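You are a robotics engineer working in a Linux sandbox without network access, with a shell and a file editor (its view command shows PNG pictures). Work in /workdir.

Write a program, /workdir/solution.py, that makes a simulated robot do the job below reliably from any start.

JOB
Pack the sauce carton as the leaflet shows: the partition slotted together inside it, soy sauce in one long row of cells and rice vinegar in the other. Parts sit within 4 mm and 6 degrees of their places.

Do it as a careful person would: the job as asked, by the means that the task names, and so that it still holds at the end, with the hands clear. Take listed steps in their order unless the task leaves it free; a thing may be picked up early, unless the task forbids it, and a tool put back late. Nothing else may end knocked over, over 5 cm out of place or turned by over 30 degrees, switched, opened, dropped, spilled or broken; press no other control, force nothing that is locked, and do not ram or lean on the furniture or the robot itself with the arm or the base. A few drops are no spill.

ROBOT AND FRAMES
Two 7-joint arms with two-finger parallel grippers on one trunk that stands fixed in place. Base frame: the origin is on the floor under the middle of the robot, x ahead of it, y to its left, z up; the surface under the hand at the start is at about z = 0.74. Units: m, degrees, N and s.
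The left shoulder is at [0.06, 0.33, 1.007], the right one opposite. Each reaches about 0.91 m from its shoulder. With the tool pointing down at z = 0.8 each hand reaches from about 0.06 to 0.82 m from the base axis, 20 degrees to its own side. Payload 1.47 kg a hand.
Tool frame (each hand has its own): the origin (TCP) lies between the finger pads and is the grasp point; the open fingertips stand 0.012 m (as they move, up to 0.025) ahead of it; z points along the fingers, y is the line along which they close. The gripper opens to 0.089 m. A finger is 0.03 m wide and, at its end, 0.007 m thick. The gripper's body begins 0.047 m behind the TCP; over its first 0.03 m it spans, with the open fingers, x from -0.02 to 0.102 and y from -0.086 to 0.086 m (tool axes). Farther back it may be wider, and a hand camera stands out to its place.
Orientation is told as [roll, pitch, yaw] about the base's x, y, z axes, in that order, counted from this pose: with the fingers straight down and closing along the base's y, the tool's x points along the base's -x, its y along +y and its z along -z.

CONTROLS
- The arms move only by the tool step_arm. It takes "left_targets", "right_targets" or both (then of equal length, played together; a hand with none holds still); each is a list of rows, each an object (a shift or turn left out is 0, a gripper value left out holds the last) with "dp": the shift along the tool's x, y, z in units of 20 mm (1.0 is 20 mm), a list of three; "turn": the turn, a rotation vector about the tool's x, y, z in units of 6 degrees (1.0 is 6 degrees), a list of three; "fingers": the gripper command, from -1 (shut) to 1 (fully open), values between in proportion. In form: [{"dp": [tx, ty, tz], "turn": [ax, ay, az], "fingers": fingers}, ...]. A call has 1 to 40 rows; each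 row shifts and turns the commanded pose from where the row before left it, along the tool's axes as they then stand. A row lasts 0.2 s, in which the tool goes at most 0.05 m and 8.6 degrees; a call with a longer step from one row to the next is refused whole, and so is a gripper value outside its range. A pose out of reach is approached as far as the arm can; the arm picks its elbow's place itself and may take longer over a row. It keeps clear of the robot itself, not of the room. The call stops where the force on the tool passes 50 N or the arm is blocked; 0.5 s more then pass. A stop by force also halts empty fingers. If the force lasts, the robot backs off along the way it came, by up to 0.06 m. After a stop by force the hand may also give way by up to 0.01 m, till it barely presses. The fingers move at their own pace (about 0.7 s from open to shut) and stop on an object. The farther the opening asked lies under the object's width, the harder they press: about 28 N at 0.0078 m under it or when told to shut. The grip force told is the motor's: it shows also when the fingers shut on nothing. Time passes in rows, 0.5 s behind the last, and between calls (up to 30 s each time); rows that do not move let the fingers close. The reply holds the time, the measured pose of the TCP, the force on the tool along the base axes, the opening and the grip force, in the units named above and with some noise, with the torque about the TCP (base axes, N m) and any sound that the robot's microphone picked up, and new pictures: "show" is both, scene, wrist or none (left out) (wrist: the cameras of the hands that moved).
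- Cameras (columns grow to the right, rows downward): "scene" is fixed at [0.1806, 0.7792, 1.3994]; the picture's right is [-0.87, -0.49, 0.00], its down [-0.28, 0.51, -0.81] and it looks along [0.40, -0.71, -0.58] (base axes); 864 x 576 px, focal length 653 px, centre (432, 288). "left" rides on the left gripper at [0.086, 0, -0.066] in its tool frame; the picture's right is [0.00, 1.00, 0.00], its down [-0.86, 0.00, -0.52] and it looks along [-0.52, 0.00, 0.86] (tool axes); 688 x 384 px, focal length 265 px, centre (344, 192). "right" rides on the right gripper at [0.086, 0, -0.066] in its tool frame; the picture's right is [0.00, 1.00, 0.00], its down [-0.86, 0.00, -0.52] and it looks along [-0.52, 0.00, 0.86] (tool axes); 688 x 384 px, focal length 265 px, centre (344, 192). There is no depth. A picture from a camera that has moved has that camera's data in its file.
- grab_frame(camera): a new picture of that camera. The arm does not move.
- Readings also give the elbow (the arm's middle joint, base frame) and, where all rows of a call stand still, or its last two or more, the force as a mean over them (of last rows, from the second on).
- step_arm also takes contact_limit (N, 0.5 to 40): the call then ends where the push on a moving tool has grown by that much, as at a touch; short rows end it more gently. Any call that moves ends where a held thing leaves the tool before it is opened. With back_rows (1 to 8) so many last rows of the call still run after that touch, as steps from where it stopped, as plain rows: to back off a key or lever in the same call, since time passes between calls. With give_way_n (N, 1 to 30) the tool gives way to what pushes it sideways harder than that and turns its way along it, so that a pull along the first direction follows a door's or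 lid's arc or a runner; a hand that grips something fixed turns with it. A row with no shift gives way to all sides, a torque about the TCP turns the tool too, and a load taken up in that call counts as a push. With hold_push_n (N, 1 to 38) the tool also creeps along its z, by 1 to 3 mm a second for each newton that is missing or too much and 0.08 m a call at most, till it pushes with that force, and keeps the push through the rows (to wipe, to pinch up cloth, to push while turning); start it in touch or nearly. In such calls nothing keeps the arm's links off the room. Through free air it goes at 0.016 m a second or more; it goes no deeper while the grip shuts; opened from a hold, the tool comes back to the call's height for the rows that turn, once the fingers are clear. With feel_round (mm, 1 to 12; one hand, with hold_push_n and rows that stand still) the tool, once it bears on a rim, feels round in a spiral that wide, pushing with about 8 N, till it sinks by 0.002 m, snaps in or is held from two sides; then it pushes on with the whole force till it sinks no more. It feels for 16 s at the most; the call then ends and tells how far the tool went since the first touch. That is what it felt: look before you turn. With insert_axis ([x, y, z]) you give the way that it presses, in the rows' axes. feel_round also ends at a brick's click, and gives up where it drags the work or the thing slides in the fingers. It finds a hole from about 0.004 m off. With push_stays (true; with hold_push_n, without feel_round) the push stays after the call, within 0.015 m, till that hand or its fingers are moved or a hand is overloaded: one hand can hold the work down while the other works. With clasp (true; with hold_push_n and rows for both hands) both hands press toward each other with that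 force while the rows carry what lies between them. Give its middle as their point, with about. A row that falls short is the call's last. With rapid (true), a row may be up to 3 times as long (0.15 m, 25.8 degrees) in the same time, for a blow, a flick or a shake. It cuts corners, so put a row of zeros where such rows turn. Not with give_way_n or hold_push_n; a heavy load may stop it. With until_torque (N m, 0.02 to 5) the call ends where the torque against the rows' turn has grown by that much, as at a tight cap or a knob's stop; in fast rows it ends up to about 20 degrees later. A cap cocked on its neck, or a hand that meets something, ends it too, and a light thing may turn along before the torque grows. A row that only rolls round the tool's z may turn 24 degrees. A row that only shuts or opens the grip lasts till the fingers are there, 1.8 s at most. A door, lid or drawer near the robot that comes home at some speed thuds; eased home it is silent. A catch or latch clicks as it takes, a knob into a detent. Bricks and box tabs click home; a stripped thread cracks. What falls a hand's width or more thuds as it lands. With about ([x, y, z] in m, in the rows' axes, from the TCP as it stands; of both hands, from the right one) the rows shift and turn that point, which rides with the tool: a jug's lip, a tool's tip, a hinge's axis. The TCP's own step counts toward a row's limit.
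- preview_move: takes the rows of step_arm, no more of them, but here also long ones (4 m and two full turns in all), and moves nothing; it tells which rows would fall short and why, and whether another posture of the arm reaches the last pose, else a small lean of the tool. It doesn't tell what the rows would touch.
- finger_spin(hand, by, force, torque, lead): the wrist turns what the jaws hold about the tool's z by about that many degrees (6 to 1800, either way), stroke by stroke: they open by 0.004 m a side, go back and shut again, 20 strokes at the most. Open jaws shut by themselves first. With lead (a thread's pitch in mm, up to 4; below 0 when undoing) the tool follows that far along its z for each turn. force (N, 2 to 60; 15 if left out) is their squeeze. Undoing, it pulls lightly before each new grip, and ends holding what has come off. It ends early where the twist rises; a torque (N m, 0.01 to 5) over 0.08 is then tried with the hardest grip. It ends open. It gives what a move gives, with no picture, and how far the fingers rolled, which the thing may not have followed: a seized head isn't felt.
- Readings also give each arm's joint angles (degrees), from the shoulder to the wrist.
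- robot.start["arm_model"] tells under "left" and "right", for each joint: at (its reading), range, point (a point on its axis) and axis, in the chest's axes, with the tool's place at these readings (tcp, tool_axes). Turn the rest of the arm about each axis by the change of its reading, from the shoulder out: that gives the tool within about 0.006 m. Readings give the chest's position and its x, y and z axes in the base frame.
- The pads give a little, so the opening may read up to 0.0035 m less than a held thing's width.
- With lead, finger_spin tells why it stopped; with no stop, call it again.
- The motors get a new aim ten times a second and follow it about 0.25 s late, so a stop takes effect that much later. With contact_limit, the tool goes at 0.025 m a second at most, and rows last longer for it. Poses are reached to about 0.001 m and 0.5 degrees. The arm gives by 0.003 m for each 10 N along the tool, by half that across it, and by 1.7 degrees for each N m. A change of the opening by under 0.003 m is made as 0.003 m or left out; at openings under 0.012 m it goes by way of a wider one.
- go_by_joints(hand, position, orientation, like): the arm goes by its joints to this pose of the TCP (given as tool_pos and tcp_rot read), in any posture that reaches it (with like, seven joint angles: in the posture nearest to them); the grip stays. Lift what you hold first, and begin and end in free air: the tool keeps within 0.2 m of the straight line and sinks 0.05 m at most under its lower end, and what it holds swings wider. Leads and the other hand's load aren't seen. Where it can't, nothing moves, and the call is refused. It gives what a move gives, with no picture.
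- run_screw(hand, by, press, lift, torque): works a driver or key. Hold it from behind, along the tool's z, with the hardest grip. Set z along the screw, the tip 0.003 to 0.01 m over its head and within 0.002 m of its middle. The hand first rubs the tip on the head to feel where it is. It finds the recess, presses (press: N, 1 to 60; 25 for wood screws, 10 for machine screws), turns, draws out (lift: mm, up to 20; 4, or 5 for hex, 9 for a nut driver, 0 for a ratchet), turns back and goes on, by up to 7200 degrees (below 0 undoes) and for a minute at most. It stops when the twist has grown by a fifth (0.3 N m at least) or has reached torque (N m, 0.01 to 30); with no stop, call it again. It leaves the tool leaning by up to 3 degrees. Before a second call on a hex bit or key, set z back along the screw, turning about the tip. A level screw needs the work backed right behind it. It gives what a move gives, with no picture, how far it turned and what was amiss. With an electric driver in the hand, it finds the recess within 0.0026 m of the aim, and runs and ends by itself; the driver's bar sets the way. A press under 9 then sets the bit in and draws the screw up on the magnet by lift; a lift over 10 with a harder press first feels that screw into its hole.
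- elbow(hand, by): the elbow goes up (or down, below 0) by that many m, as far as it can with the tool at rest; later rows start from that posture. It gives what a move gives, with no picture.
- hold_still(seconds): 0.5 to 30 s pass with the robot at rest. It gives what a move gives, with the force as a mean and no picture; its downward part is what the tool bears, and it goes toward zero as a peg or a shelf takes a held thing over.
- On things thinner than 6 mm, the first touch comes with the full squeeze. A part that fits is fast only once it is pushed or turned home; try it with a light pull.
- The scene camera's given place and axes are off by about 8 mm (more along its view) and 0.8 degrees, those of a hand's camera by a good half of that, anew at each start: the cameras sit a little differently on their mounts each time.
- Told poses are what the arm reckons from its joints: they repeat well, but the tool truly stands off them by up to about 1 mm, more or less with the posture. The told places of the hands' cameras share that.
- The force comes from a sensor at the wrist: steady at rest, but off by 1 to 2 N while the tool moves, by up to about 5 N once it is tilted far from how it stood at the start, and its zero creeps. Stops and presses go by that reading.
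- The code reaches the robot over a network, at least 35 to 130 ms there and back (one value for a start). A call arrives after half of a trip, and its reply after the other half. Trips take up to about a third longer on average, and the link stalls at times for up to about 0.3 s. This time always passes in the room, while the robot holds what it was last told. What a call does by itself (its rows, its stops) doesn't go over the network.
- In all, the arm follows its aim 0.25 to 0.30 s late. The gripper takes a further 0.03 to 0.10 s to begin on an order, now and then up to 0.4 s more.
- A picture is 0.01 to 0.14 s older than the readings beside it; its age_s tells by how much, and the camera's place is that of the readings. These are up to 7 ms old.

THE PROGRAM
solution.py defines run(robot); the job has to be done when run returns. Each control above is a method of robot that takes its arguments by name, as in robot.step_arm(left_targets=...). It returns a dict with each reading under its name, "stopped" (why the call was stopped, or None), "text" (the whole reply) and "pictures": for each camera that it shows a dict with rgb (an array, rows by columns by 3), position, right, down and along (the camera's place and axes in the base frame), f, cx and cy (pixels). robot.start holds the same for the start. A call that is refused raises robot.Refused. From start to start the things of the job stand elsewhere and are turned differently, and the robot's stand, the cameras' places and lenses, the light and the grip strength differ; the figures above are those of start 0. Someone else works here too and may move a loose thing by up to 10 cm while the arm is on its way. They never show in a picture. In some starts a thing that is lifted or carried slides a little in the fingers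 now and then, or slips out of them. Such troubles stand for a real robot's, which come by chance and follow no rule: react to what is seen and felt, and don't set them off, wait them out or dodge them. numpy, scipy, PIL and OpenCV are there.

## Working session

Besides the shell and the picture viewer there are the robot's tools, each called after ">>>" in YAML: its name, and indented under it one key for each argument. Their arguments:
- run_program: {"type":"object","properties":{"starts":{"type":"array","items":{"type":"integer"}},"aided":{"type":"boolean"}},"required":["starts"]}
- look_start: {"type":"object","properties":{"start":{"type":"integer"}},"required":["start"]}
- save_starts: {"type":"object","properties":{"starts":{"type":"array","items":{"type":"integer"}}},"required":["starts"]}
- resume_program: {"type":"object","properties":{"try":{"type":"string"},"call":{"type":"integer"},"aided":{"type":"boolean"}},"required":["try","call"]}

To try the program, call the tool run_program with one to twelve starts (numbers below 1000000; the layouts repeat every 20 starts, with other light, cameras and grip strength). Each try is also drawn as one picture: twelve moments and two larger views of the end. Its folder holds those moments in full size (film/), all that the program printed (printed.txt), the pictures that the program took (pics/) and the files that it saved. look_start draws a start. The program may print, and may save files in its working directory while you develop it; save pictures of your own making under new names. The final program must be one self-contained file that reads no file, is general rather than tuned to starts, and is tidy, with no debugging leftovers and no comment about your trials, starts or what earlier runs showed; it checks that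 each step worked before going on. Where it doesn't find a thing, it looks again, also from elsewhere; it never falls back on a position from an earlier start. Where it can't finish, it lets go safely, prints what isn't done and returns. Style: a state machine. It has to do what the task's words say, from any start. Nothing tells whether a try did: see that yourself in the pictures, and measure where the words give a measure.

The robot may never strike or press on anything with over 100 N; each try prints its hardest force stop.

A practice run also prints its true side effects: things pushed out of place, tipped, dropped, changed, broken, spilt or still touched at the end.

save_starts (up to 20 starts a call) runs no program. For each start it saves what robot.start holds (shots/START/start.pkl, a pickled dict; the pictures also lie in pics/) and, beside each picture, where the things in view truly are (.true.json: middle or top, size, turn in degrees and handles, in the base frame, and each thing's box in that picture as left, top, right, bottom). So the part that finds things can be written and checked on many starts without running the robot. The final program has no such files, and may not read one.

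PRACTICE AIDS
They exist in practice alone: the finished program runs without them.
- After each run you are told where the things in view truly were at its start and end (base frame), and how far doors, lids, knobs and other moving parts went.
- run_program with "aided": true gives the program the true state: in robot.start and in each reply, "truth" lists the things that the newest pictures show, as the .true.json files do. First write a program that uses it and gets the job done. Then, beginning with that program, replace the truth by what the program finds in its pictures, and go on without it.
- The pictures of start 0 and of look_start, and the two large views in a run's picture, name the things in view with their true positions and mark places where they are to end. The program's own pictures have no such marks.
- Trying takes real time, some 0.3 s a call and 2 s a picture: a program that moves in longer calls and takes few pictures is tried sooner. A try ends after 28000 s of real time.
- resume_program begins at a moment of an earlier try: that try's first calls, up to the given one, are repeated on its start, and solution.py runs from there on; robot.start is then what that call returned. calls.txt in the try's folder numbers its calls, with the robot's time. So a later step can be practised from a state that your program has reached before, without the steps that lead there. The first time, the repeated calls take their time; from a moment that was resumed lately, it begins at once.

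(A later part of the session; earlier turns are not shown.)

```bash
cd /workdir && cat dev/src/f_packer.py
```

```text
# ----------------------------------------------------------------------------------
# The state machine
# ----------------------------------------------------------------------------------
class State(Enum):
    SET_OUT = auto()        # both arms to their rest poses
    SURVEY = auto()         # look over the table; find the carton, the holder and the leaflet
    EXAMINE = auto()        # look closer, calibrate the cameras, take stock of the parts
    CHOOSE = auto()         # plan the next step of the leaflet
    PULL_CARTON = auto()    # slide the empty carton into reach
    STRAIGHTEN = auto()     # push a crooked strip straight
    SEEK = auto()           # look for parts that have fallen
    GATHER = auto()         # take up a fallen strip
    HAND_OVER = auto()      # pass it to the other hand, which takes it by its top edge
    PICK = auto()
    CARRY = auto()
    INSERT = auto()
    RELEASE = auto()
    CHECK = auto()          # see that the part is in its place
    RECOVER = auto()        # get clear after a setback
    INSPECT = auto()        # look over the full carton
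    FINISH = auto()         # let go of anything held, and clear the hands
    DONE = auto()


# Rounds of table points to look at, each with the wrist's wind. A later round is made
# only while something is missing.
SURVEY_ROUNDS = [
    (180, {"right": [(0.45, -0.50), (0.79, -0.38), (0.62, -0.10), (0.44, -0.20)],
           "left": [(0.45, 0.43), (0.70, 0.40), (0.77, 0.08), (0.46, 0.06)]}),
    (215, {"right": [(0.42, -0.28), (0.68, -0.60), (0.76, -0.12)], "left": [(0.44, 0.24), (0.74, 0.42), (0.64, -0.06)]}),
    (140, {"right": [(0.44, -0.58), (0.66, -0.30), (0.60, 0.06)], "left": [(0.46, 0.54), (0.68, 0.24), (0.46, 0.04)]}),
]
CARTON_VIEWS = [(75, 12, 0.27), (180, 20, 0.25), (285, 12, 0.27)]     # wind, pitch, distance
SPARE_VIEWS = [(120, 25, 0.29), (240, 25, 0.29), (180, 35, 0.31)]
HOLDER_VIEWS = [[(180, 20, 0.27), (95, 15, 0.25)], [(220, 15, 0.22), (130, 15, 0.22)], [(260, 10, 0.20), (160, 25, 0.22)]]
INSPECTION_VIEWS = [(180, 31, 0.27), (130, 25, 0.27), (230, 25, 0.27)]
RING = (60, 120, 180, 240, 300)         # winds for looking at something from all sides
RETRY_SHIFTS = (0, 0.002, -0.002, 0.004, -0.004)    # along the finger pads, for each try to put a part down
SLOT_PLAY = 12                          # mm that the top of a strip may lean out of its slot
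PLACE_TOLERANCE = 0.003
TURN_TOLERANCE = 4.5
MAX_SETBACKS = 25


class Packer:
    def __init__(self, robot):
        self.robot = robot
        self.arms = [Arm(robot, "left"), Arm(robot, "right")]
        self.arm = self.arms[0]     # the one at work; the other one rests
        self.world = World()
        self.views = []
        self.rounds = 0             # of looking, since anything was last moved
        self.setbacks = 0
        self.setback = None         # the latest
        self.tries = Counter()      # of each remedy, since a part was last packed
        self.inspections = 0
        self.job = None
        self.grip = None
        self.rescue = None
        self.lost_at = None         # where a part last left the hand
        self.blocked = 0            # times that the held part has failed to go in
        self.faults = []

    def run(self):
        state = State.SET_OUT
        while state is not State.DONE:
            if self.setbacks > MAX_SETBACKS + 3:
                state = State.FINISH
            try:
                state = getattr(self, state.name.lower())()
            except (Setback, self.robot.Refused) as setback:
                print(f"{state.name}: {setback}")
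                self.setbacks += 1
                self.setback, state = setback, State.RECOVER

    def alarm(self, what):
        """A close look disagrees with the survey. If two new surveys have not changed that,
        it is the look that is at fault, and the hand goes on by touch."""
        self.tries[what] += 1
        if self.tries[what] <= 2:
            raise Moved(what)

    # ---- Moving and looking --------------------------------------------------------
    def load(self, arm):
        """The grip or the rescue whose part this arm holds, if any."""
        if self.grip and arm is self.job.arm:
            return self.grip
        return self.rescue if self.rescue and arm is self.rescue.arm and self.rescue.is_held() else None

    def travel(self, arm, goal, opening=None):
        laden = self.load(arm)
        balls = laden_balls(laden.part, laden.held) if laden else gripper_balls(max(arm.opening, opening or 0))
        path = route(self.world, arm, arm.aim, goal, balls, SLIDE_ROOM if laden else 0.0)
        if not path:
            raise Setback(f"the {arm.side} arm has no free way")
        # Down among the bottles the hand goes by feel, in case something is not where it is thought to be.
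        depth = TABLE + BOTTLE_HEIGHT + 0.005 - lowest(moved_balls(goal.frame, balls))
        above = highest(arm, goal, min([arm.aim, *path][-2].p[2], goal.p[2] + depth))
        arm.go(*path[:-1], above, opening=opening)
        if not same_pose(above, goal) and arm.go(goal, touch=8):
            raise Setback(f"the {arm.side} hand met something on its way down")
        arm.raise_elbow()

    def rest(self, arm):
        self.travel(arm, arm.rest_pose(arm.aim.pitch if self.load(arm) else 0.0))

    def use(self, arm):
        if arm is not self.arm:
            self.rest(self.arm)
        self.arm = arm

    def look_at(self, arm, target, ways):
        """Pictures of the target, in those of the ways (wind, pitch, distance) that the arm can take."""
        views = []
        for pose in filter(None, (viewpoint(self.world, arm, target, *way) for way in ways)):
            self.use(arm)
            self.travel(arm, pose, FULL_OPENING)
            views.append(arm.look())
        return views

    def free_arms(self):
        """The arms that hold nothing, the one at work first."""
        arms = [arm for arm in self.arms if not self.load(arm)]
        return sorted(arms, key=lambda arm: arm is not self.arm)

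    def hulls(self, *without):
        """What may hide things, the part in the hand included."""
        held = Part(self.grip.part.kind, self.job.arm.tool @ self.grip.held).hulls() if self.grip else []
        return self.world.without(*without).hulls() + held

    def refit_carton(self, views, window, support=0.6):
        """Place the carton anew, in those directions that the pictures fix well; False
        if it is not within `window` mm of where it was."""
        before = self.world.carton
        fit = fit_outline(views, RIM, before, self.hulls(), (window, window, window / 2))
        if fit.seen >= 12 and fit.support > support:
            change = before.inverse() @ fit.frame
            self.world.move_carton(nudged(before, np.array([*change.p[:2] * 1000, change.yaw]) * (fit.doubt < 0.5)))
        return fit.seen < 12 or fit.support > support

    def refit_holder(self, views, window):
        """Place the holder anew, and the strips in it along with it; False if it is not
        within `window` mm of where it was."""
        world = self.world
        fit = fit_outline(views, HOLDER_TOP, world.holder, self.hulls(), (window, window, window / 2))
        if fit.seen >= 12 and fit.support > 0.4:
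            for part in world.loose(*STRIP_LENGTH):
                part.frame = part.frame if part.fallen else fit.frame @ world.holder.inverse() @ part.frame
            world.holder = fit.frame
        return fit.seen < 12 or fit.support > 0.6

    def check_carton(self, view):
        """Place the carton anew by its rim. The bottles in it hide that, so their caps must agree, too."""
        stayed = self.refit_carton([view], 8)
        caps = [fit_outline([view], CAP_TOP, part.frame, self.hulls(part), (6, 6, 0))
                for part in self.world.packed() if not part.is_strip]
        if not stayed or sum(cap.support - 0.5 for cap in caps if cap.seen >= 16) < 0:
            self.alarm("the carton has moved")

    def check_bystanders(self, view):
        """See that the picture shows no bare table where a loose bottle should stand."""
        for part in self.world.loose(*SAUCES):
            core = part.frame.to_world([[0, 0, z] for z in np.arange(0.02, 0.14, 0.01)])
            if (colour_at([view], "table", core, self.hulls(part)) or 0) > 0.6:
                self.alarm(f"a {NAMES[part.kind]} has moved")

    def needs(self, *kinds):
        """How many parts of these kinds are neither packed, nor held, nor found."""
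        held = self.grip is not None and self.grip.part.kind in kinds
        return sum(seat.kind in kinds for seat in self.world.open_seats()) - len(self.world.loose(*kinds)) - held

    def strips_to_go(self):
        return any(seat.kind in STRIP_LENGTH for seat in self.world.open_seats())

    def look_again(self, missing):
        if self.rounds < len(SURVEY_ROUNDS):
            return State.SURVEY
        self.faults.append(missing)
        return State.FINISH

    # ---- Finding the things --------------------------------------------------------
    def set_out(self):
        for arm in self.arms:
            arm.straighten()
        return State.SURVEY

    def survey(self):
        world = self.world
        if self.rounds == 0:
            self.views = []
        wind, points = SURVEY_ROUNDS[self.rounds]
        for arm in self.free_arms():
            for point in points[arm.side]:
                self.views += self.look_at(arm, at_height(point, TABLE), [(wind, 31, 0.47)])
        self.rounds += 1
        holder = find_box(self.views, HOLDER, HOLDER_TOP)
        if not holder and self.strips_to_go():
            return self.look_again("the strip holder was not found")
        world.holder = holder or world.holder
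        contents = [world.carton.to_local(hull) for part in world.packed() for hull in part.hulls()]
        carton = find_box(self.views, CARTON, RIM, contents, world.holder)
        if not carton:
            return self.look_again("the carton was not found")
        world.move_carton(carton)
        world.leaflet = find_leaflet(self.views) or world.leaflet
        return State.EXAMINE

    def examine(self):
        world, close = self.world, []
        for arm in self.free_arms():
            nearest_to_holder = arm is min(self.arms, key=lambda arm: gap(arm.shoulder, world.holder.p))
            views = []
            if not arm.calibrated or not close:
                views += self.look_at(arm, world.carton.p + CARTON[2] * UP, CARTON_VIEWS)
            if self.strips_to_go() and nearest_to_holder:
                views += self.look_at(arm, world.holder.p + STRIP_HEIGHT * UP, HOLDER_VIEWS[self.rounds - 1])
            if not arm.calibrated:
                views += self.calibrate(arm, views)
            close += views
        if not self.refit_carton(close, 16, 0.4):
            return self.look_again("the carton was not found")
        if self.grip:
            return State.CARRY
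        self.take_stock(self.views + close, close)
        may_have_fallen = self.lost_at is not None or self.rounds > 1
        return State.SEEK if self.needs(*STRIP_LENGTH) or self.needs(*SAUCES) and may_have_fallen else State.CHOOSE

    def calibrate(self, arm, close):
        """Calibrate a hand's camera; returns the pictures that it took in addition."""
        world, more = self.world, []
        for ways in ([], SPARE_VIEWS):
            more += self.look_at(arm, world.carton.p + CARTON[2] * UP, ways)
            views = [view for view in self.views if view.side == arm.side] + close + more
            mount = calibrate(views, [(RIM, world.carton), (HOLDER_TOP, world.holder)], self.hulls())
            if mount:
                arm.mount, arm.calibrated = mount, True
                return more
        raise Setback(f"the {arm.side} camera does not see enough of the carton")

    def take_stock(self, views, close):
        world = self.world
        world.parts = world.packed() if len(world.packed()) > 1 else []     # by itself, the long strip may have tipped
        world.leaflet = find_leaflet(views) or world.leaflet
        world.bare = find_bare_table(views)
        for seat in world.open_seats():
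            if seat.kind == world.open_seats()[0].kind:
                frame = sight(close, Part(seat.kind, seat.frame(world.carton)), self.hulls(), 3)
                world.parts += [Part(seat.kind, frame, seat)] if frame else []
        for part in (part for part in world.packed() if part.kind == "short"):
            fit = fit_outline(close, STRIP_TOP["short"], part.seat.frame(world.carton), self.hulls(part), (0, 4, 20))
            part.frame = fit.frame if fit.support > 0.5 else part.frame
        if self.strips_to_go():
            self.refit_holder(close, 16)
            fillings = [[sight_slot(close, holder, *slot, 3 if self.rounds == 1 else SLOT_PLAY) for slot in HOLDER_SLOTS]
                        for holder in (world.holder, world.holder @ upright(ORIGIN, 180))]
            world.parts += max(([part for part in filling if part] for filling in fillings), key=len)
        hulls = self.hulls()
        for kind in SAUCES:
            found = [part for part in find_standing(views, kind, hulls)
                     if all(gap(part.frame.p, other.frame.p) > 0.02 for other in world.packed() if not other.is_strip)]
            world.parts += found[:self.needs(kind)]

    # ---- Choosing ------------------------------------------------------------------
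    def choose(self):
        world = self.world
        if not world.open_seats():
            return State.INSPECT
        self.rescue = plan_rescue(world, self.arms, self.tries["rescue"] // 2)
        if self.rescue:
            return State.GATHER
        if (self.needs(*STRIP_LENGTH) or self.needs(*SAUCES) and self.rounds) and self.rounds < len(SURVEY_ROUNDS):
            return State.SURVEY
        if not world.packed() and not seats_in_reach(world, self.arms, world.carton, 0.006):
            return State.PULL_CARTON
        self.job = plan_packing(world, self.arms)
        if self.tries["push"] < 4 and not (self.job and self.job.part.fallen) and plan_straightening(world, self.arms):
            return State.STRAIGHTEN
        if not self.job:
            kind = world.open_seats()[0].kind
            return self.look_again(f"the next {NAMES[kind]} " + ("is out of reach" if world.loose(kind) else "was not found"))
        return State.PICK

    def pull_carton(self):
        """Hook the shut fingers behind a wall and draw the carton along."""
        plan = plan_pull(self.world, self.arms)
        return self.push(*plan) if plan else self.look_again("the carton is out of reach")

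    def straighten(self):
        self.tries["push"] += 1
        return self.push(*plan_straightening(self.world, self.arms))

    def push(self, arm, pose, shift):
        """Come down into the carton with the fingers shut, and push along the shift."""
        self.use(arm)
        self.rounds = 0
        self.travel(arm, pose.shifted(LOOK_RISE * UP), 0.0)
< truncated lines 297-404 >
...p, self.blocked = Grip(carry.part, carry.held, carry.arm.look()), 0

    def give_up_rescue(self):
        """Put a strip that is in the fingers back where it lay, and let go of it."""
        rescue, self.rescue = self.rescue, None
        arm, taker = rescue.arm, rescue.carry.arm
        if rescue.meeting and gap(taker.tool.p, rescue.meeting.p) < 0.25:
            if is_holding(taker, CARD) and not rescue.is_held():
                return self.take_on(rescue.carry)
            taker.set_fingers(0.030)
            taker.go(taker.aim.shifted(-0.08 * taker.tool.R[:, 2]), taker.rest_pose())
        if not rescue.is_held():
            self.lost_at = arm.tool.p
        elif arm.miss(rescue.way_in()[-1]) > 0.01:
            self.travel(arm, rescue.way_in()[-1].shifted(rescue.way_out()))
            arm.go(rescue.way_in()[-1], touch=3)
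        arm.set_fingers(rescue.opening)

    def note(self, frame, score):
        pass

    # ---- Handling one part ---------------------------------------------------------
    def pick(self):
        job, world = self.job, self.world
        arm, part = job.arm, job.part
        self.use(arm)
        self.rounds = 0
        self.travel(arm, job.pick.shifted(LOOK_RISE * UP), jaw_width(part, job.held))
        view = arm.look()
        self.locate(part, view)
        self.check_bystanders(view)
        pick = min(hand_poses(arm, part, job.held, part.frame), key=job.pick.turn_to)
        if not is_free(world.without(part), arm, pick, 0.04, arm.opening, 0.0):
            raise Setback(f"the {NAMES[part.kind]} can't be taken as planned")
        arm.settle(pick.shifted(0.04 * UP))
        if arm.go(arm.corrected(pick), touch=6):
            raise Setback(f"the hand met something on its way down to the {NAMES[part.kind]}")
        arm.set_fingers(0.0)
        view = arm.look()
        if not self.is_holding():
            raise Setback(f"the fingers missed the {NAMES[part.kind]}")
        part.frame = pick.frame @ job.held
        off = arm.tool.p - pick.p
        hand = replace(pick, p=arm.tool.p - (off @ pick.frame.R[:, 1]) * pick.frame.R[:, 1], pitch=arm.pose.pitch)
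        self.grip, self.blocked = Grip(part, hand.frame.inverse() @ part.frame, view), 0
        world.parts.remove(part)
        arm.go(arm.aim.shifted(LIFT * UP), speed=0.05)
        return State.CARRY

    def locate(self, part, view):
        """Place the part anew from the picture taken just over it."""
        if part.fallen:
            frame, score = Body(part.kind).refine([EdgeView(view)], part.frame, [0.1, 4, 2, 3, 0.1, 0.1])
            self.note(frame, score)
            frame = frame if score > 0.15 else None
        elif part.is_strip and box_distance(part.frame.p[None], self.world.holder, HOLDER)[0] < 0:
            if not self.refit_holder([view], 5):
                self.alarm("the strip holder has moved")
            frame = sight([view], part, self.hulls(part), SLOT_PLAY)
            if frame and gap(frame.p, part.frame.p) > 0.003:    # it leans in its slot; the fingers will right it
                frame = part.frame
        else:
            frame = sight([view], part, self.hulls(part), 10 if part.is_strip else 18)
        if not frame:
            self.alarm(f"the {NAMES[part.kind]} is not where it was")
        part.frame = frame or part.frame

    def is_holding(self):
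        return is_holding(self.job.arm, grip_width(self.job.part, self.job.held))

    def follow_part(self):
        """Take a picture and see how the part sits in the fingers. A strip that hangs badly
        is taken back to be gripped anew, a bottle only if it is not yet under way."""
        job, grip = self.job, self.grip
        view = job.arm.look()
        if not self.is_holding():
            raise Setback(f"the {NAMES[grip.part.kind]} has slipped out")
        known = grip.part.fallen or grip.follow(view)
        if grip.part.is_strip and (not known or abs(grip.tilt) > 4 or grip.slide > 0.02):
            self.turn_back()
        elif grip.slide > 0.012 and gap(job.arm.tool.p, grip.part.frame.p) < 0.02:
            self.turn_back()
        return view

    def turn_back(self):
        if self.job.seat:
            self.job.seat, self.job.target, self.blocked = None, self.grip.part.frame, 0

    def placing(self):
        """The hand's pose that puts the held part in its place, as things stand now."""
        job, grip = self.job, self.grip
        if job.seat:
            job.target = job.seat.frame(self.world.carton)
        poses = placings(self.world, job.arm, grip.part, grip.held, job.target, job.seat)
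        if not poses:
            raise Setback(f"the {NAMES[grip.part.kind]} can't be put in its place")
        if gap(job.arm.aim.p, poses[0].p) < 0.015:
            return min(poses, key=job.arm.aim.turn_to)
        return poses[0]

    def carry(self):
        job, arm = self.job, self.job.arm
        self.use(arm)
        self.follow_part()
        seat, hover = job.seat, self.placing().shifted(hover_rise(job.part, job.seat) * UP)
        self.travel(arm, highest(arm, hover, hover.p[2] + SLIDE_ROOM))
        view = self.follow_part()
        if seat:
            self.check_carton(view)
        return State.INSERT if job.seat is seat else State.CARRY

    def insert(self):
        """Lower the part until it touches. If that is too early, go up and aim anew."""
        job, grip, arm = self.job, self.grip, self.job.arm
        part, place = grip.part, self.placing()
        hover = place.shifted(hover_rise(part, job.seat) * UP)
        lower = {"long": self.lower_long, "short": self.lower_short}.get(part.kind, self.lower) if job.seat else self.lower
        if lower(place, hover.shifted(-0.008 * UP) if part.is_strip else highest(arm, hover, arm.aim.p[2])):
            return State.RELEASE
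        self.blocked += 1
        arm.go(arm.aim.at_height(hover.p[2]), speed=0.05)
        if self.blocked == len(RETRY_SHIFTS):
            self.blocked = 0
            raise Setback(f"the {NAMES[part.kind]} does not go down into its place")
        return State.CARRY

    def feel_down(self, place, *path):
        """Go along the path until something touches; how high over its place that leaves the hand."""
        arm = self.job.arm
        arm.go(*map(arm.corrected, path), touch=2.5 if self.grip.part.is_strip else 4.0)
        return arm.tool.p[2] - place.p[2]

    def lower(self, place, above):
        """Straight down. The touch may come a little early, if the part has slid in the fingers."""
        part = self.grip.part
        shift = RETRY_SHIFTS[self.blocked] * heading(place.yaw)
        self.job.arm.settle(above.shifted(shift))
        height = self.feel_down(place, place.shifted(shift - (0.014 if part.fallen else 0.006) * UP))
        return height < (0.012 if part.is_strip else 0.030)

    def lower_long(self, place, above):
        """The long strip has a millimetre to spare at each end. Dip one end in, bring it
        up against its wall, and only then level the strip."""
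        arm, held, rim = self.job.arm, self.grip.held, CARTON[2] - CARD
        seated = place.frame @ held

        def hand(along, rise, tilt):
            return pose_of(seated @ Frame(np.array([along, 0, rise]), turned(pitch=tilt)) @ held.inverse(), place.yaw)

        arm.settle(hand(-0.005, above.p[2] - place.p[2] + 0.004, 4))
        if self.feel_down(place, hand(-0.005, rim, 4)) > rim + 0.003:
            return False
        arm.go(*map(arm.corrected, [hand(0.003, rim, 4), hand(0.002, rim - 0.002, 3)]), speed=0.02)
        self.world.move_carton(Frame(seated.to_world([0.002, 0, -CARD]), self.world.carton.R))
        return self.feel_down(place, hand(0.002, rim - 0.010, 0), hand(0.002, -0.006, 0)) < 0.012

    def lower_short(self, place, above):
        """Come down beside the crossing, where the short strip's slot straddles the long
        strip and keeps it upright, and slide along to the long strip's slot. It then goes
        down until the fingers meet the long strip."""
        arm, half = self.job.arm, STRIP_HEIGHT / 2
        shift = RETRY_SHIFTS[self.blocked] * heading(place.yaw)
        beside = shift + 0.010 * heading(place.yaw + 90)
        arm.settle(above.shifted(beside))
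        height = self.feel_down(place, place.shifted(beside + (half - 0.004) * UP))
        self.heights = [height]
        if height > half + 0.010:
            return False
        arm.settle(place.shifted(beside + (height + 0.003) * UP))
        final = self.feel_down(place, place.shifted(shift + (height + 0.003) * UP), place.shifted(shift - 0.004 * UP))
        self.heights += [final]
        return final < height - 0.005

    def release(self):
        job, arm, part = self.job, self.job.arm, self.job.part
        if part.kind == "long" and job.seat:
            self.let_stand(arm, part)
        falls = part.kind == "short" and job.seat
        arm.set_fingers(0.016 if falls else jaw_width(part, job.held))
        self.grip = None
        part.frame = job.target
        self.world.parts.append(part)
        arm.go(highest(arm, arm.aim, arm.aim.p[2] + (0.04 if falls else LOOK_RISE)), speed=0.08)
        if falls:
            self.press_home(arm)
        self.lost_at = part.frame.p
        self.setbacks += not job.seat
        return State.CHECK if job.seat else State.SURVEY

    def let_stand(self, arm, part):
        """The long strip stands on its 4 mm edge and tips easily. Ease the fingers open
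        round it, and shut them again for as long as it comes to rest against one."""
        standing = upright(at_height((arm.tool @ self.grip.held).p, TABLE + CARD), arm.pose.yaw)
        for attempt in range(14):
            held_at = top_edge_offset(arm.look(), standing)
            for opening, seconds in ((0.007, 2.0), (0.0125, 1.5)):
                arm.set_fingers(opening)
                arm.wait(seconds)
            first = top_edge_offset(arm.look(), standing)
            if abs(first - held_at) < 0.0022 and abs(top_edge_offset(arm.look(), standing) - first) < 0.0004:
                return
            arm.set_fingers(0.0)
            if attempt % 2:
                down = arm.aim
                arm.go(down.shifted(0.004 * UP), speed=0.04)
                arm.go(down.shifted(-0.003 * UP), touch=2.5)
        raise Setback("the long strip does not stand by itself")

    def press_home(self, arm):
        """Press lightly on the crossing, and feel that the short strip is all the way down."""
        arm.set_fingers(0.0)
        above = arm.aim
        flush = above.shifted((PARTITION_TOP - lowest(moved_balls(above.frame, gripper_balls(0.0)))) * UP)
        for force in (3.0, 10.0):
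            arm.go(flush.shifted(-0.004 * UP), touch=force)
            proud = self.proud = arm.tool.p[2] - flush.p[2]
            if proud < 0.003:
                break
        arm.go(above, speed=0.08, opening=0.030)
        if proud >= 0.003:
            raise Setback("the short strip does not go all the way down")

    def check(self):
        part, seat = self.job.part, self.job.seat
        view = self.job.arm.look()
        self.check_carton(view)
        part.frame = seat.frame(self.world.carton)
        frame = sight([view], part, self.hulls(part), 8)
        if not frame:
            raise Setback(f"the {NAMES[part.kind]} does not stand where it was put")
        part.frame = frame
        if self.is_seated(part, seat) or part.kind == "short" or self.tries["reseat"] == 2:
            part.seat = seat
            self.tries.clear()
        else:
            print(f"CHECK: the {NAMES[part.kind]} is off its place")
            self.tries["reseat"] += 1
        self.check_bystanders(view)
        return State.CHOOSE

    def is_seated(self, part, seat):
        place = seat.frame(self.world.carton)
        turn = abs(wrap(part.frame.yaw - place.yaw, 180)) if part.is_strip else 0.0
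        return gap(part.frame.p, place.p) < PLACE_TOLERANCE and turn < TURN_TOLERANCE

    # ---- Setbacks and the end ------------------------------------------------------
    def recover(self):
        arm = self.arm
        arm.wait(1.5)
        self.rounds = 0
        if self.rescue:
            self.give_up_rescue()
            arm = self.arm
        if self.grip and not self.is_holding():
            self.grip, self.lost_at = None, self.job.arm.tool.p
        if not self.load(arm) and self.job and arm is self.job.arm and arm.read("grasp_force") > 10:
            arm.set_fingers(jaw_width(self.job.part, self.job.held))
        if arm.is_twisted():
            with suppress(Setback):
                arm.go(arm.aim.at_height(1.15), speed=0.08)
            arm.straighten()
        arm.go(highest(arm, arm.aim, 1.0), speed=0.08)
        arm.raise_elbow()
        if self.setbacks <= MAX_SETBACKS and (not self.grip or isinstance(self.setback, Moved)):
            return State.SURVEY
        if not self.grip:
            return State.FINISH
        self.grip.failures += 1
        if self.grip.failures >= 2 or self.setbacks > MAX_SETBACKS:
            self.turn_back()
        return State.CARRY

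    def inspect(self):
        """Look over the full carton. A bottle that stands off its place is put in anew."""
        world = self.world
        views = self.look_at(self.arm, world.carton.p + STRIP_HEIGHT * UP, INSPECTION_VIEWS)
        if not self.refit_carton(views, 6):
            self.alarm("the carton has moved")
        self.inspections += 1
        self.faults = []
        for part in world.packed():
            frame = sight(views, part, self.hulls(part), 6) or (part.is_strip and part.frame)
            if frame and self.is_seated(Part(part.kind, frame), part.seat):
                continue
            if frame and not part.is_strip and self.inspections < 3:
                part.frame, part.seat = frame, None
                return State.CHOOSE
            self.faults.append(f"a {NAMES[part.kind]} is not seen in its place")
        return State.FINISH

    def finish(self):
        for step in (self.let_go, *(lambda arm=arm: self.rest(arm) for arm in self.arms)):
            try:
                step()
            except (Setback, self.robot.Refused) as setback:
                print(f"FINISH: {setback}")
        left = [NAMES[seat.kind] for seat in self.world.open_seats()]
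        self.faults += [f"{left.count(name)} x {name} not packed" for name in NAMES.values() if name in left]
        print("Not done: " + "; ".join(self.faults) if self.faults else "The carton is packed.")
        return State.DONE

    def let_go(self):
        """Set down what is still held, straight below, and open the fingers."""
        if self.grip:
            arm, grip, self.grip = self.job.arm, self.grip, None
            arm.go(arm.aim.shifted((TABLE - (arm.tool @ grip.held).p[2]) * UP), touch=3.0)
            arm.set_fingers(jaw_width(grip.part, grip.held))
            arm.go(highest(arm, arm.aim, 1.0), speed=0.08)


def run(robot):
    Packer(robot).run()
```

>>> run_program:
  starts: [219,220,221,222,223,236]

```text
start 219: the program ran to its end; ended at 195 s after 94 calls; force stops 0; side effects: none; picture: runs/038_start219/film.png
truly, at the start (base frame, m): open sauce carton middle [0.351, 0.032, 0.773], turned 122.0 degrees; long partition strip middle [0.379, 0.424, 0.795], turned -86.0 degrees; short partition strip middle [0.323, 0.362, 0.795], turned -86.0 degrees; short partition strip middle [0.44, 0.486, 0.795], turned -86.0 degrees; short partition strip middle [0.261, 0.474, 0.795], turned -86.0 degrees; soy sauce bottle middle [0.347, -0.21, 0.815], turned -51.0 degrees; soy sauce bottle middle [0.252, -0.193, 0.815], turned -167.0 degrees; soy sauce bottle middle [0.457, -0.212, 0.815], turned 57.0 degrees; soy sauce bottle middle [0.518, -0.031, 0.815], turned 148.0 degrees; rice vinegar bottle middle [0.663, -0.14, 0.815], turned -172.0 degrees; rice vinegar bottle middle [0.28, -0.31, 0.815], turned 54.0 degrees; rice vinegar bottle middle [0.421, -0.303, 0.815], turned -10.0 degrees; rice vinegar bottle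 middle [0.549, 0.152, 0.815], turned -80.0 degrees; strip holder middle [0.354, 0.422, 0.753], turned -86.0 degrees; leaflet middle [0.743, 0.162, 0.873], turned -98.0 degrees
truly, at the end (base frame, m): open sauce carton middle [0.351, 0.032, 0.773], turned 122.0 degrees; long partition strip middle [0.343, 0.492, 0.799], turned -118.0 degrees; short partition strip middle [0.325, 0.362, 0.795], turned -86.0 degrees; short partition strip middle [0.44, 0.486, 0.795], turned -86.0 degrees; short partition strip middle [0.256, 0.474, 0.795], turned -86.0 degrees; soy sauce bottle middle [0.347, -0.21, 0.815], turned -51.0 degrees; soy sauce bottle middle [0.252, -0.193, 0.815], turned -167.0 degrees; soy sauce bottle middle [0.457, -0.212, 0.815], turned 57.0 degrees; soy sauce bottle middle [0.518, -0.031, 0.815], turned 148.0 degrees; rice vinegar bottle middle [0.663, -0.14, 0.815], turned -172.0 degrees; rice vinegar bottle middle [0.28, -0.31, 0.815], turned 54.0 degrees; rice vinegar bottle middle [0.421, -0.303, 0.815], turned -10.0 degrees; rice vinegar bottle middle [0.549, 0.152, 0.815], turned -80.0 degrees; strip holder middle [0.354, 0.422, 0.753], turned -86.0 degrees
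CARRY: the carton has moved
Not done: the strip holder was not found; 1 x long strip not packed; 3 x short strip not packed; 4 x soy sauce bottle not packed; 4 x rice vinegar bottle not packed

start 220: the program ran to its end; ended at 947 s after 513 calls; force stops 0; side effects: none; picture: runs/038_start220/film.png
truly, at the start (base frame, m): open sauce carton middle [0.552, 0.093, 0.773], turned -92.0 degrees; long partition strip middle [0.558, 0.373, 0.795], turned -84.0 degrees; short partition strip middle [0.504, 0.309, 0.795], turned -84.0 degrees; short partition strip middle [0.616, 0.437, 0.795], turned -84.0 degrees; short partition strip middle [0.437, 0.419, 0.795], turned -84.0 degrees; soy sauce bottle middle [0.683, 0.085, 0.815], turned 11.0 degrees; soy sauce bottle middle [0.597, -0.27, 0.815], turned 43.0 degrees; soy sauce bottle middle [0.388, -0.099, 0.815], turned -134.0 degrees; soy sauce bottle middle [0.428, 0.098, 0.815], turned -21.0 degrees; rice vinegar bottle middle [0.677, -0.181, 0.815], turned 83.0 degrees; rice vinegar bottle middle [0.51, -0.094, 0.815], turned 28.0 degrees; rice vinegar bottle middle [0.709, -0.288, 0.815], turned -13.0 degrees; rice vinegar bottle middle [0.627, -0.071, 0.815], turned 166.0 degrees; strip holder middle [0.533, 0.37, 0.753], turned -84.0 degrees; leaflet middle [0.848, 0.112, 0.873], turned -90.0 degrees
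truly, at the end (base frame, m): open sauce carton middle [0.549, 0.095, 0.773], turned -90.0 degrees; long partition strip middle [0.549, 0.094, 0.789], turned 91.0 degrees; short partition strip middle [0.548, 0.094, 0.789], turned 0.0 degrees; short partition strip middle [0.548, 0.15, 0.789], turned 180.0 degrees; short partition strip middle [0.549, 0.038, 0.789], turned -180.0 degrees; soy sauce bottle middle [0.577, 0.123, 0.819], turned 17.0 degrees; soy sauce bottle middle [0.577, 0.011, 0.819], turned 70.0 degrees; soy sauce bottle middle [0.577, 0.066, 0.819], turned -132.0 degrees; soy sauce bottle middle [0.578, 0.18, 0.819], turned -22.0 degrees; rice vinegar bottle middle [0.52, 0.067, 0.819], turned 110.0 degrees; rice vinegar bottle middle [0.521, 0.124, 0.819], turned 46.0 degrees; rice vinegar bottle middle [0.521, 0.009, 0.819], turned 20.0 degrees; rice vinegar bottle middle [0.521, 0.18, 0.819], turned -171.0 degrees; strip holder middle [0.533, 0.37, 0.753], turned -84.0 degrees
PICK: the strip holder has moved
PICK: the strip holder has moved
CARRY: the carton has moved
PICK: the soy sauce bottle is not where it was
PICK: the rice vinegar bottle is not where it was
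PICK: the rice vinegar bottle is not where it was
The carton is packed.

start 221: the program ran to its end; ended at 995 s after 504 calls; force stops 0; side effects: none; picture: runs/038_start221/film.png
truly, at the start (base frame, m): open sauce carton middle [0.627, 0.09, 0.773], turned 77.0 degrees; long partition strip middle [0.562, 0.368, 0.795], turned -92.0 degrees; short partition strip middle [0.5, 0.311, 0.795], turned -92.0 degrees; short partition strip middle [0.629, 0.424, 0.795], turned -92.0 degrees; short partition strip middle [0.449, 0.429, 0.795], turned -92.0 degrees; soy sauce bottle middle [0.482, -0.005, 0.815], turned 28.0 degrees; soy sauce bottle middle [0.472, -0.266, 0.815], turned -9.0 degrees; soy sauce bottle middle [0.593, -0.191, 0.815], turned 25.0 degrees; soy sauce bottle middle [0.415, -0.407, 0.815], turned 141.0 degrees; rice vinegar bottle middle [0.563, -0.108, 0.815], turned 3.0 degrees; rice vinegar bottle middle [0.818, -0.315, 0.815], turned 178.0 degrees; rice vinegar bottle middle [0.661, -0.271, 0.815], turned 98.0 degrees; rice vinegar bottle middle [0.71, -0.144, 0.815], turned 57.0 degrees; strip holder middle [0.537, 0.368, 0.753], turned -92.0 degrees
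truly, at the end (base frame, m): open sauce carton middle [0.628, 0.089, 0.773], turned 77.0 degrees; long partition strip middle [0.629, 0.089, 0.789], turned 78.0 degrees; short partition strip middle [0.629, 0.089, 0.789], turned 167.0 degrees; short partition strip middle [0.617, 0.035, 0.789], turned 167.0 degrees; short partition strip middle [0.641, 0.144, 0.789], turned 167.0 degrees; soy sauce bottle middle [0.675, 0.168, 0.819], turned 29.0 degrees; soy sauce bottle middle [0.65, 0.056, 0.819], turned 15.0 degrees; soy sauce bottle middle [0.662, 0.112, 0.819], turned 47.0 degrees; soy sauce bottle middle [0.638, 0.001, 0.819], turned -177.0 degrees; rice vinegar bottle middle [0.62, 0.178, 0.819], turned 22.0 degrees; rice vinegar bottle middle [0.608, 0.124, 0.819], turned 81.0 degrees; strip holder middle [0.537, 0.368, 0.753], turned -92.0 degrees
PICK: the strip holder has moved
PICK: the strip holder has moved
PICK: a rice vinegar bottle has moved
PICK: the rice vinegar bottle is not where it was
PICK: a rice vinegar bottle has moved
CARRY: the carton has moved
The carton is packed.

start 222: the program ran to its end; ended at 1256 s after 668 calls; force stops 0; side effects: none; picture: runs/038_start222/film.png
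truly, at the start (base frame, m): open sauce carton middle [0.39, -0.095, 0.773], turned -143.0 degrees; long partition strip middle [0.522, 0.23, 0.795], turned -75.0 degrees; short partition strip middle [0.478, 0.158, 0.795], turned -75.0 degrees; short partition strip middle [0.569, 0.302, 0.795], turned -75.0 degrees; short partition strip middle [0.395, 0.256, 0.795], turned -75.0 degrees; soy sauce bottle middle [0.565, -0.191, 0.815], turned 21.0 degrees; soy sauce bottle middle [0.518, -0.344, 0.815], turned -7.0 degrees; soy sauce bottle middle [0.353, -0.499, 0.815], turned -174.0 degrees; soy sauce bottle middle [0.41, -0.327, 0.815], turned -170.0 degrees; rice vinegar bottle middle [0.651, -0.332, 0.815], turned -94.0 degrees; rice vinegar bottle middle [0.427, -0.526, 0.815], turned -91.0 degrees; rice vinegar bottle middle [0.571, -0.49, 0.815], turned 61.0 degrees; rice vinegar bottle middle [0.296, -0.343, 0.815], turned 146.0 degrees; strip holder middle [0.497, 0.223, 0.753], turned -75.0 degrees
truly, at the end (base frame, m): open sauce carton middle [0.388, -0.097, 0.773], turned -143.0 degrees; long partition strip middle [0.387, -0.097, 0.789], turned 37.0 degrees; short partition strip middle [0.388, -0.097, 0.789], turned -53.0 degrees; short partition strip middle [0.432, -0.064, 0.789], turned -52.0 degrees; short partition strip middle [0.343, -0.131, 0.789], turned -53.0 degrees; soy sauce bottle middle [0.472, -0.07, 0.819], turned 39.0 degrees; soy sauce bottle middle [0.384, -0.138, 0.819], turned 23.0 degrees; soy sauce bottle middle [0.338, -0.17, 0.819], turned -114.0 degrees; soy sauce bottle middle [0.428, -0.102, 0.819], turned -139.0 degrees; rice vinegar bottle middle [0.393, -0.058, 0.819], turned -54.0 degrees; rice vinegar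 bottle middle [0.349, -0.09, 0.819], turned -23.0 degrees; rice vinegar bottle middle [0.304, -0.125, 0.819], turned 119.0 degrees; rice vinegar bottle middle [0.439, -0.023, 0.819], turned -172.0 degrees
PICK: the strip holder has moved
PICK: the soy sauce bottle is not where it was
PICK: the soy sauce bottle is not where it was
PICK: the rice vinegar bottle is not where it was
CARRY: the right hand met something on its way down
CARRY: the right hand met something on its way down
CHECK: the carton has moved
The carton is packed.

start 223: the program ran to its end; ended at 931 s after 481 calls; force stops 0; side effects: none; picture: runs/038_start223/film.png
truly, at the start (base frame, m): open sauce carton middle [0.593, 0.008, 0.773], turned -100.0 degrees; long partition strip middle [0.56, 0.354, 0.795], turned -67.0 degrees; short partition strip middle [0.527, 0.277, 0.795], turned -67.0 degrees; short partition strip middle [0.597, 0.432, 0.795], turned -67.0 degrees; short partition strip middle [0.431, 0.363, 0.795], turned -67.0 degrees; soy sauce bottle middle [0.396, -0.247, 0.815], turned 0.0 degrees; soy sauce bottle middle [0.764, -0.321, 0.815], turned 154.0 degrees; soy sauce bottle middle [0.465, -0.124, 0.815], turned 106.0 degrees; soy sauce bottle middle [0.446, -0.33, 0.815], turned -109.0 degrees; rice vinegar bottle middle [0.71, -0.464, 0.815], turned -9.0 degrees; rice vinegar bottle middle [0.402, 0.004, 0.815], turned -128.0 degrees; rice vinegar bottle middle [0.6, -0.214, 0.815], turned -173.0 degrees; rice vinegar bottle middle [0.451, -0.489, 0.815], turned -136.0 degrees; strip holder middle [0.537, 0.344, 0.753], turned -67.0 degrees
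truly, at the end (base frame, m): open sauce carton middle [0.594, 0.009, 0.773], turned -99.0 degrees; long partition strip middle [0.594, 0.009, 0.789], turned -100.0 degrees; short partition strip middle [0.594, 0.009, 0.789], turned -9.0 degrees; short partition strip middle [0.604, 0.063, 0.789], turned -10.0 degrees; short partition strip middle [0.584, -0.046, 0.789], turned -9.0 degrees; soy sauce bottle middle [0.626, 0.033, 0.819], turned 20.0 degrees; soy sauce bottle middle [0.607, -0.078, 0.819], turned 178.0 degrees; soy sauce bottle middle [0.636, 0.088, 0.819], turned 115.0 degrees; soy sauce bottle middle [0.616, -0.022, 0.819], turned -80.0 degrees; rice vinegar bottle middle [0.56, -0.014, 0.819], turned 36.0 degrees; rice vinegar bottle middle [0.58, 0.097, 0.819], turned -133.0 degrees; rice vinegar bottle middle [0.57, 0.042, 0.819], turned -150.0 degrees; rice vinegar bottle middle [0.552, -0.068, 0.819], turned -86.0 degrees; strip holder middle [0.537, 0.344, 0.753], turned -67.0 degrees
CARRY: the carton has moved
CARRY: the carton has moved
CARRY: the carton has moved
CARRY: the carton has moved
CARRY: the rice vinegar bottle can't be put in its place
CARRY: the rice vinegar bottle can't be put in its place
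CARRY: the carton has moved
The carton is packed.

start 236: the program ran to its end; ended at 1090 s after 632 calls; force stops 0; side effects: none; picture: runs/038_start236/film.png
truly, at the start (base frame, m): open sauce carton middle [0.381, 0.016, 0.773], turned -149.0 degrees; long partition strip middle [0.384, 0.306, 0.795], turned -97.0 degrees; short partition strip middle [0.318, 0.256, 0.795], turned -97.0 degrees; short partition strip middle [0.456, 0.355, 0.795], turned -97.0 degrees; short partition strip middle [0.278, 0.378, 0.795], turned -97.0 degrees; soy sauce bottle middle [0.32, -0.276, 0.815], turned -179.0 degrees; soy sauce bottle middle [0.266, -0.419, 0.815], turned 108.0 degrees; soy sauce bottle middle [0.279, -0.194, 0.815], turned -14.0 degrees; soy sauce bottle middle [0.43, -0.419, 0.815], turned -19.0 degrees; rice vinegar bottle middle [0.436, -0.175, 0.815], turned -118.0 degrees; rice vinegar bottle middle [0.558, -0.081, 0.815], turned 89.0 degrees; rice vinegar bottle middle [0.411, -0.294, 0.815], turned -66.0 degrees; rice vinegar bottle middle [0.526, -0.153, 0.815], turned -26.0 degrees; leaflet middle [0.752, -0.02, 0.873], turned -83.0 degrees; strip holder middle [0.36, 0.309, 0.753], turned -97.0 degrees
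truly, at the end (base frame, m): open sauce carton middle [0.38, 0.016, 0.773], turned -148.0 degrees; long partition strip middle [0.38, 0.016, 0.789], turned -148.0 degrees; short partition strip middle [0.38, 0.016, 0.789], turned -58.0 degrees; short partition strip middle [0.332, -0.014, 0.789], turned 122.0 degrees; short partition strip middle [0.427, 0.046, 0.789], turned -59.0 degrees; soy sauce bottle middle [0.417, 0.007, 0.819], turned -148.0 degrees; soy sauce bottle middle [0.37, -0.024, 0.819], turned 177.0 degrees; soy sauce bottle middle [0.466, 0.036, 0.819], turned -4.0 degrees; soy sauce bottle middle [0.321, -0.054, 0.819], turned 41.0 degrees; rice vinegar bottle middle [0.436, 0.085, 0.819], turned -92.0 degrees; rice vinegar bottle middle [0.388, 0.055, 0.819], turned 112.0 degrees; rice vinegar bottle middle [0.294, -0.006, 0.819], turned -17.0 degrees; rice vinegar bottle middle [0.34, 0.025, 0.819], turned 6.0 degrees; strip holder middle [0.36, 0.309, 0.753], turned -97.0 degrees
PICK: the strip holder has moved
INSERT: the short strip does not go down into its place
CARRY: the short strip can't be put in its place
PICK: the soy sauce bottle is not where it was
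PICK: the soy sauce bottle is not where it was
PICK: a rice vinegar bottle has moved
CARRY: the carton has moved
The carton is packed.
```

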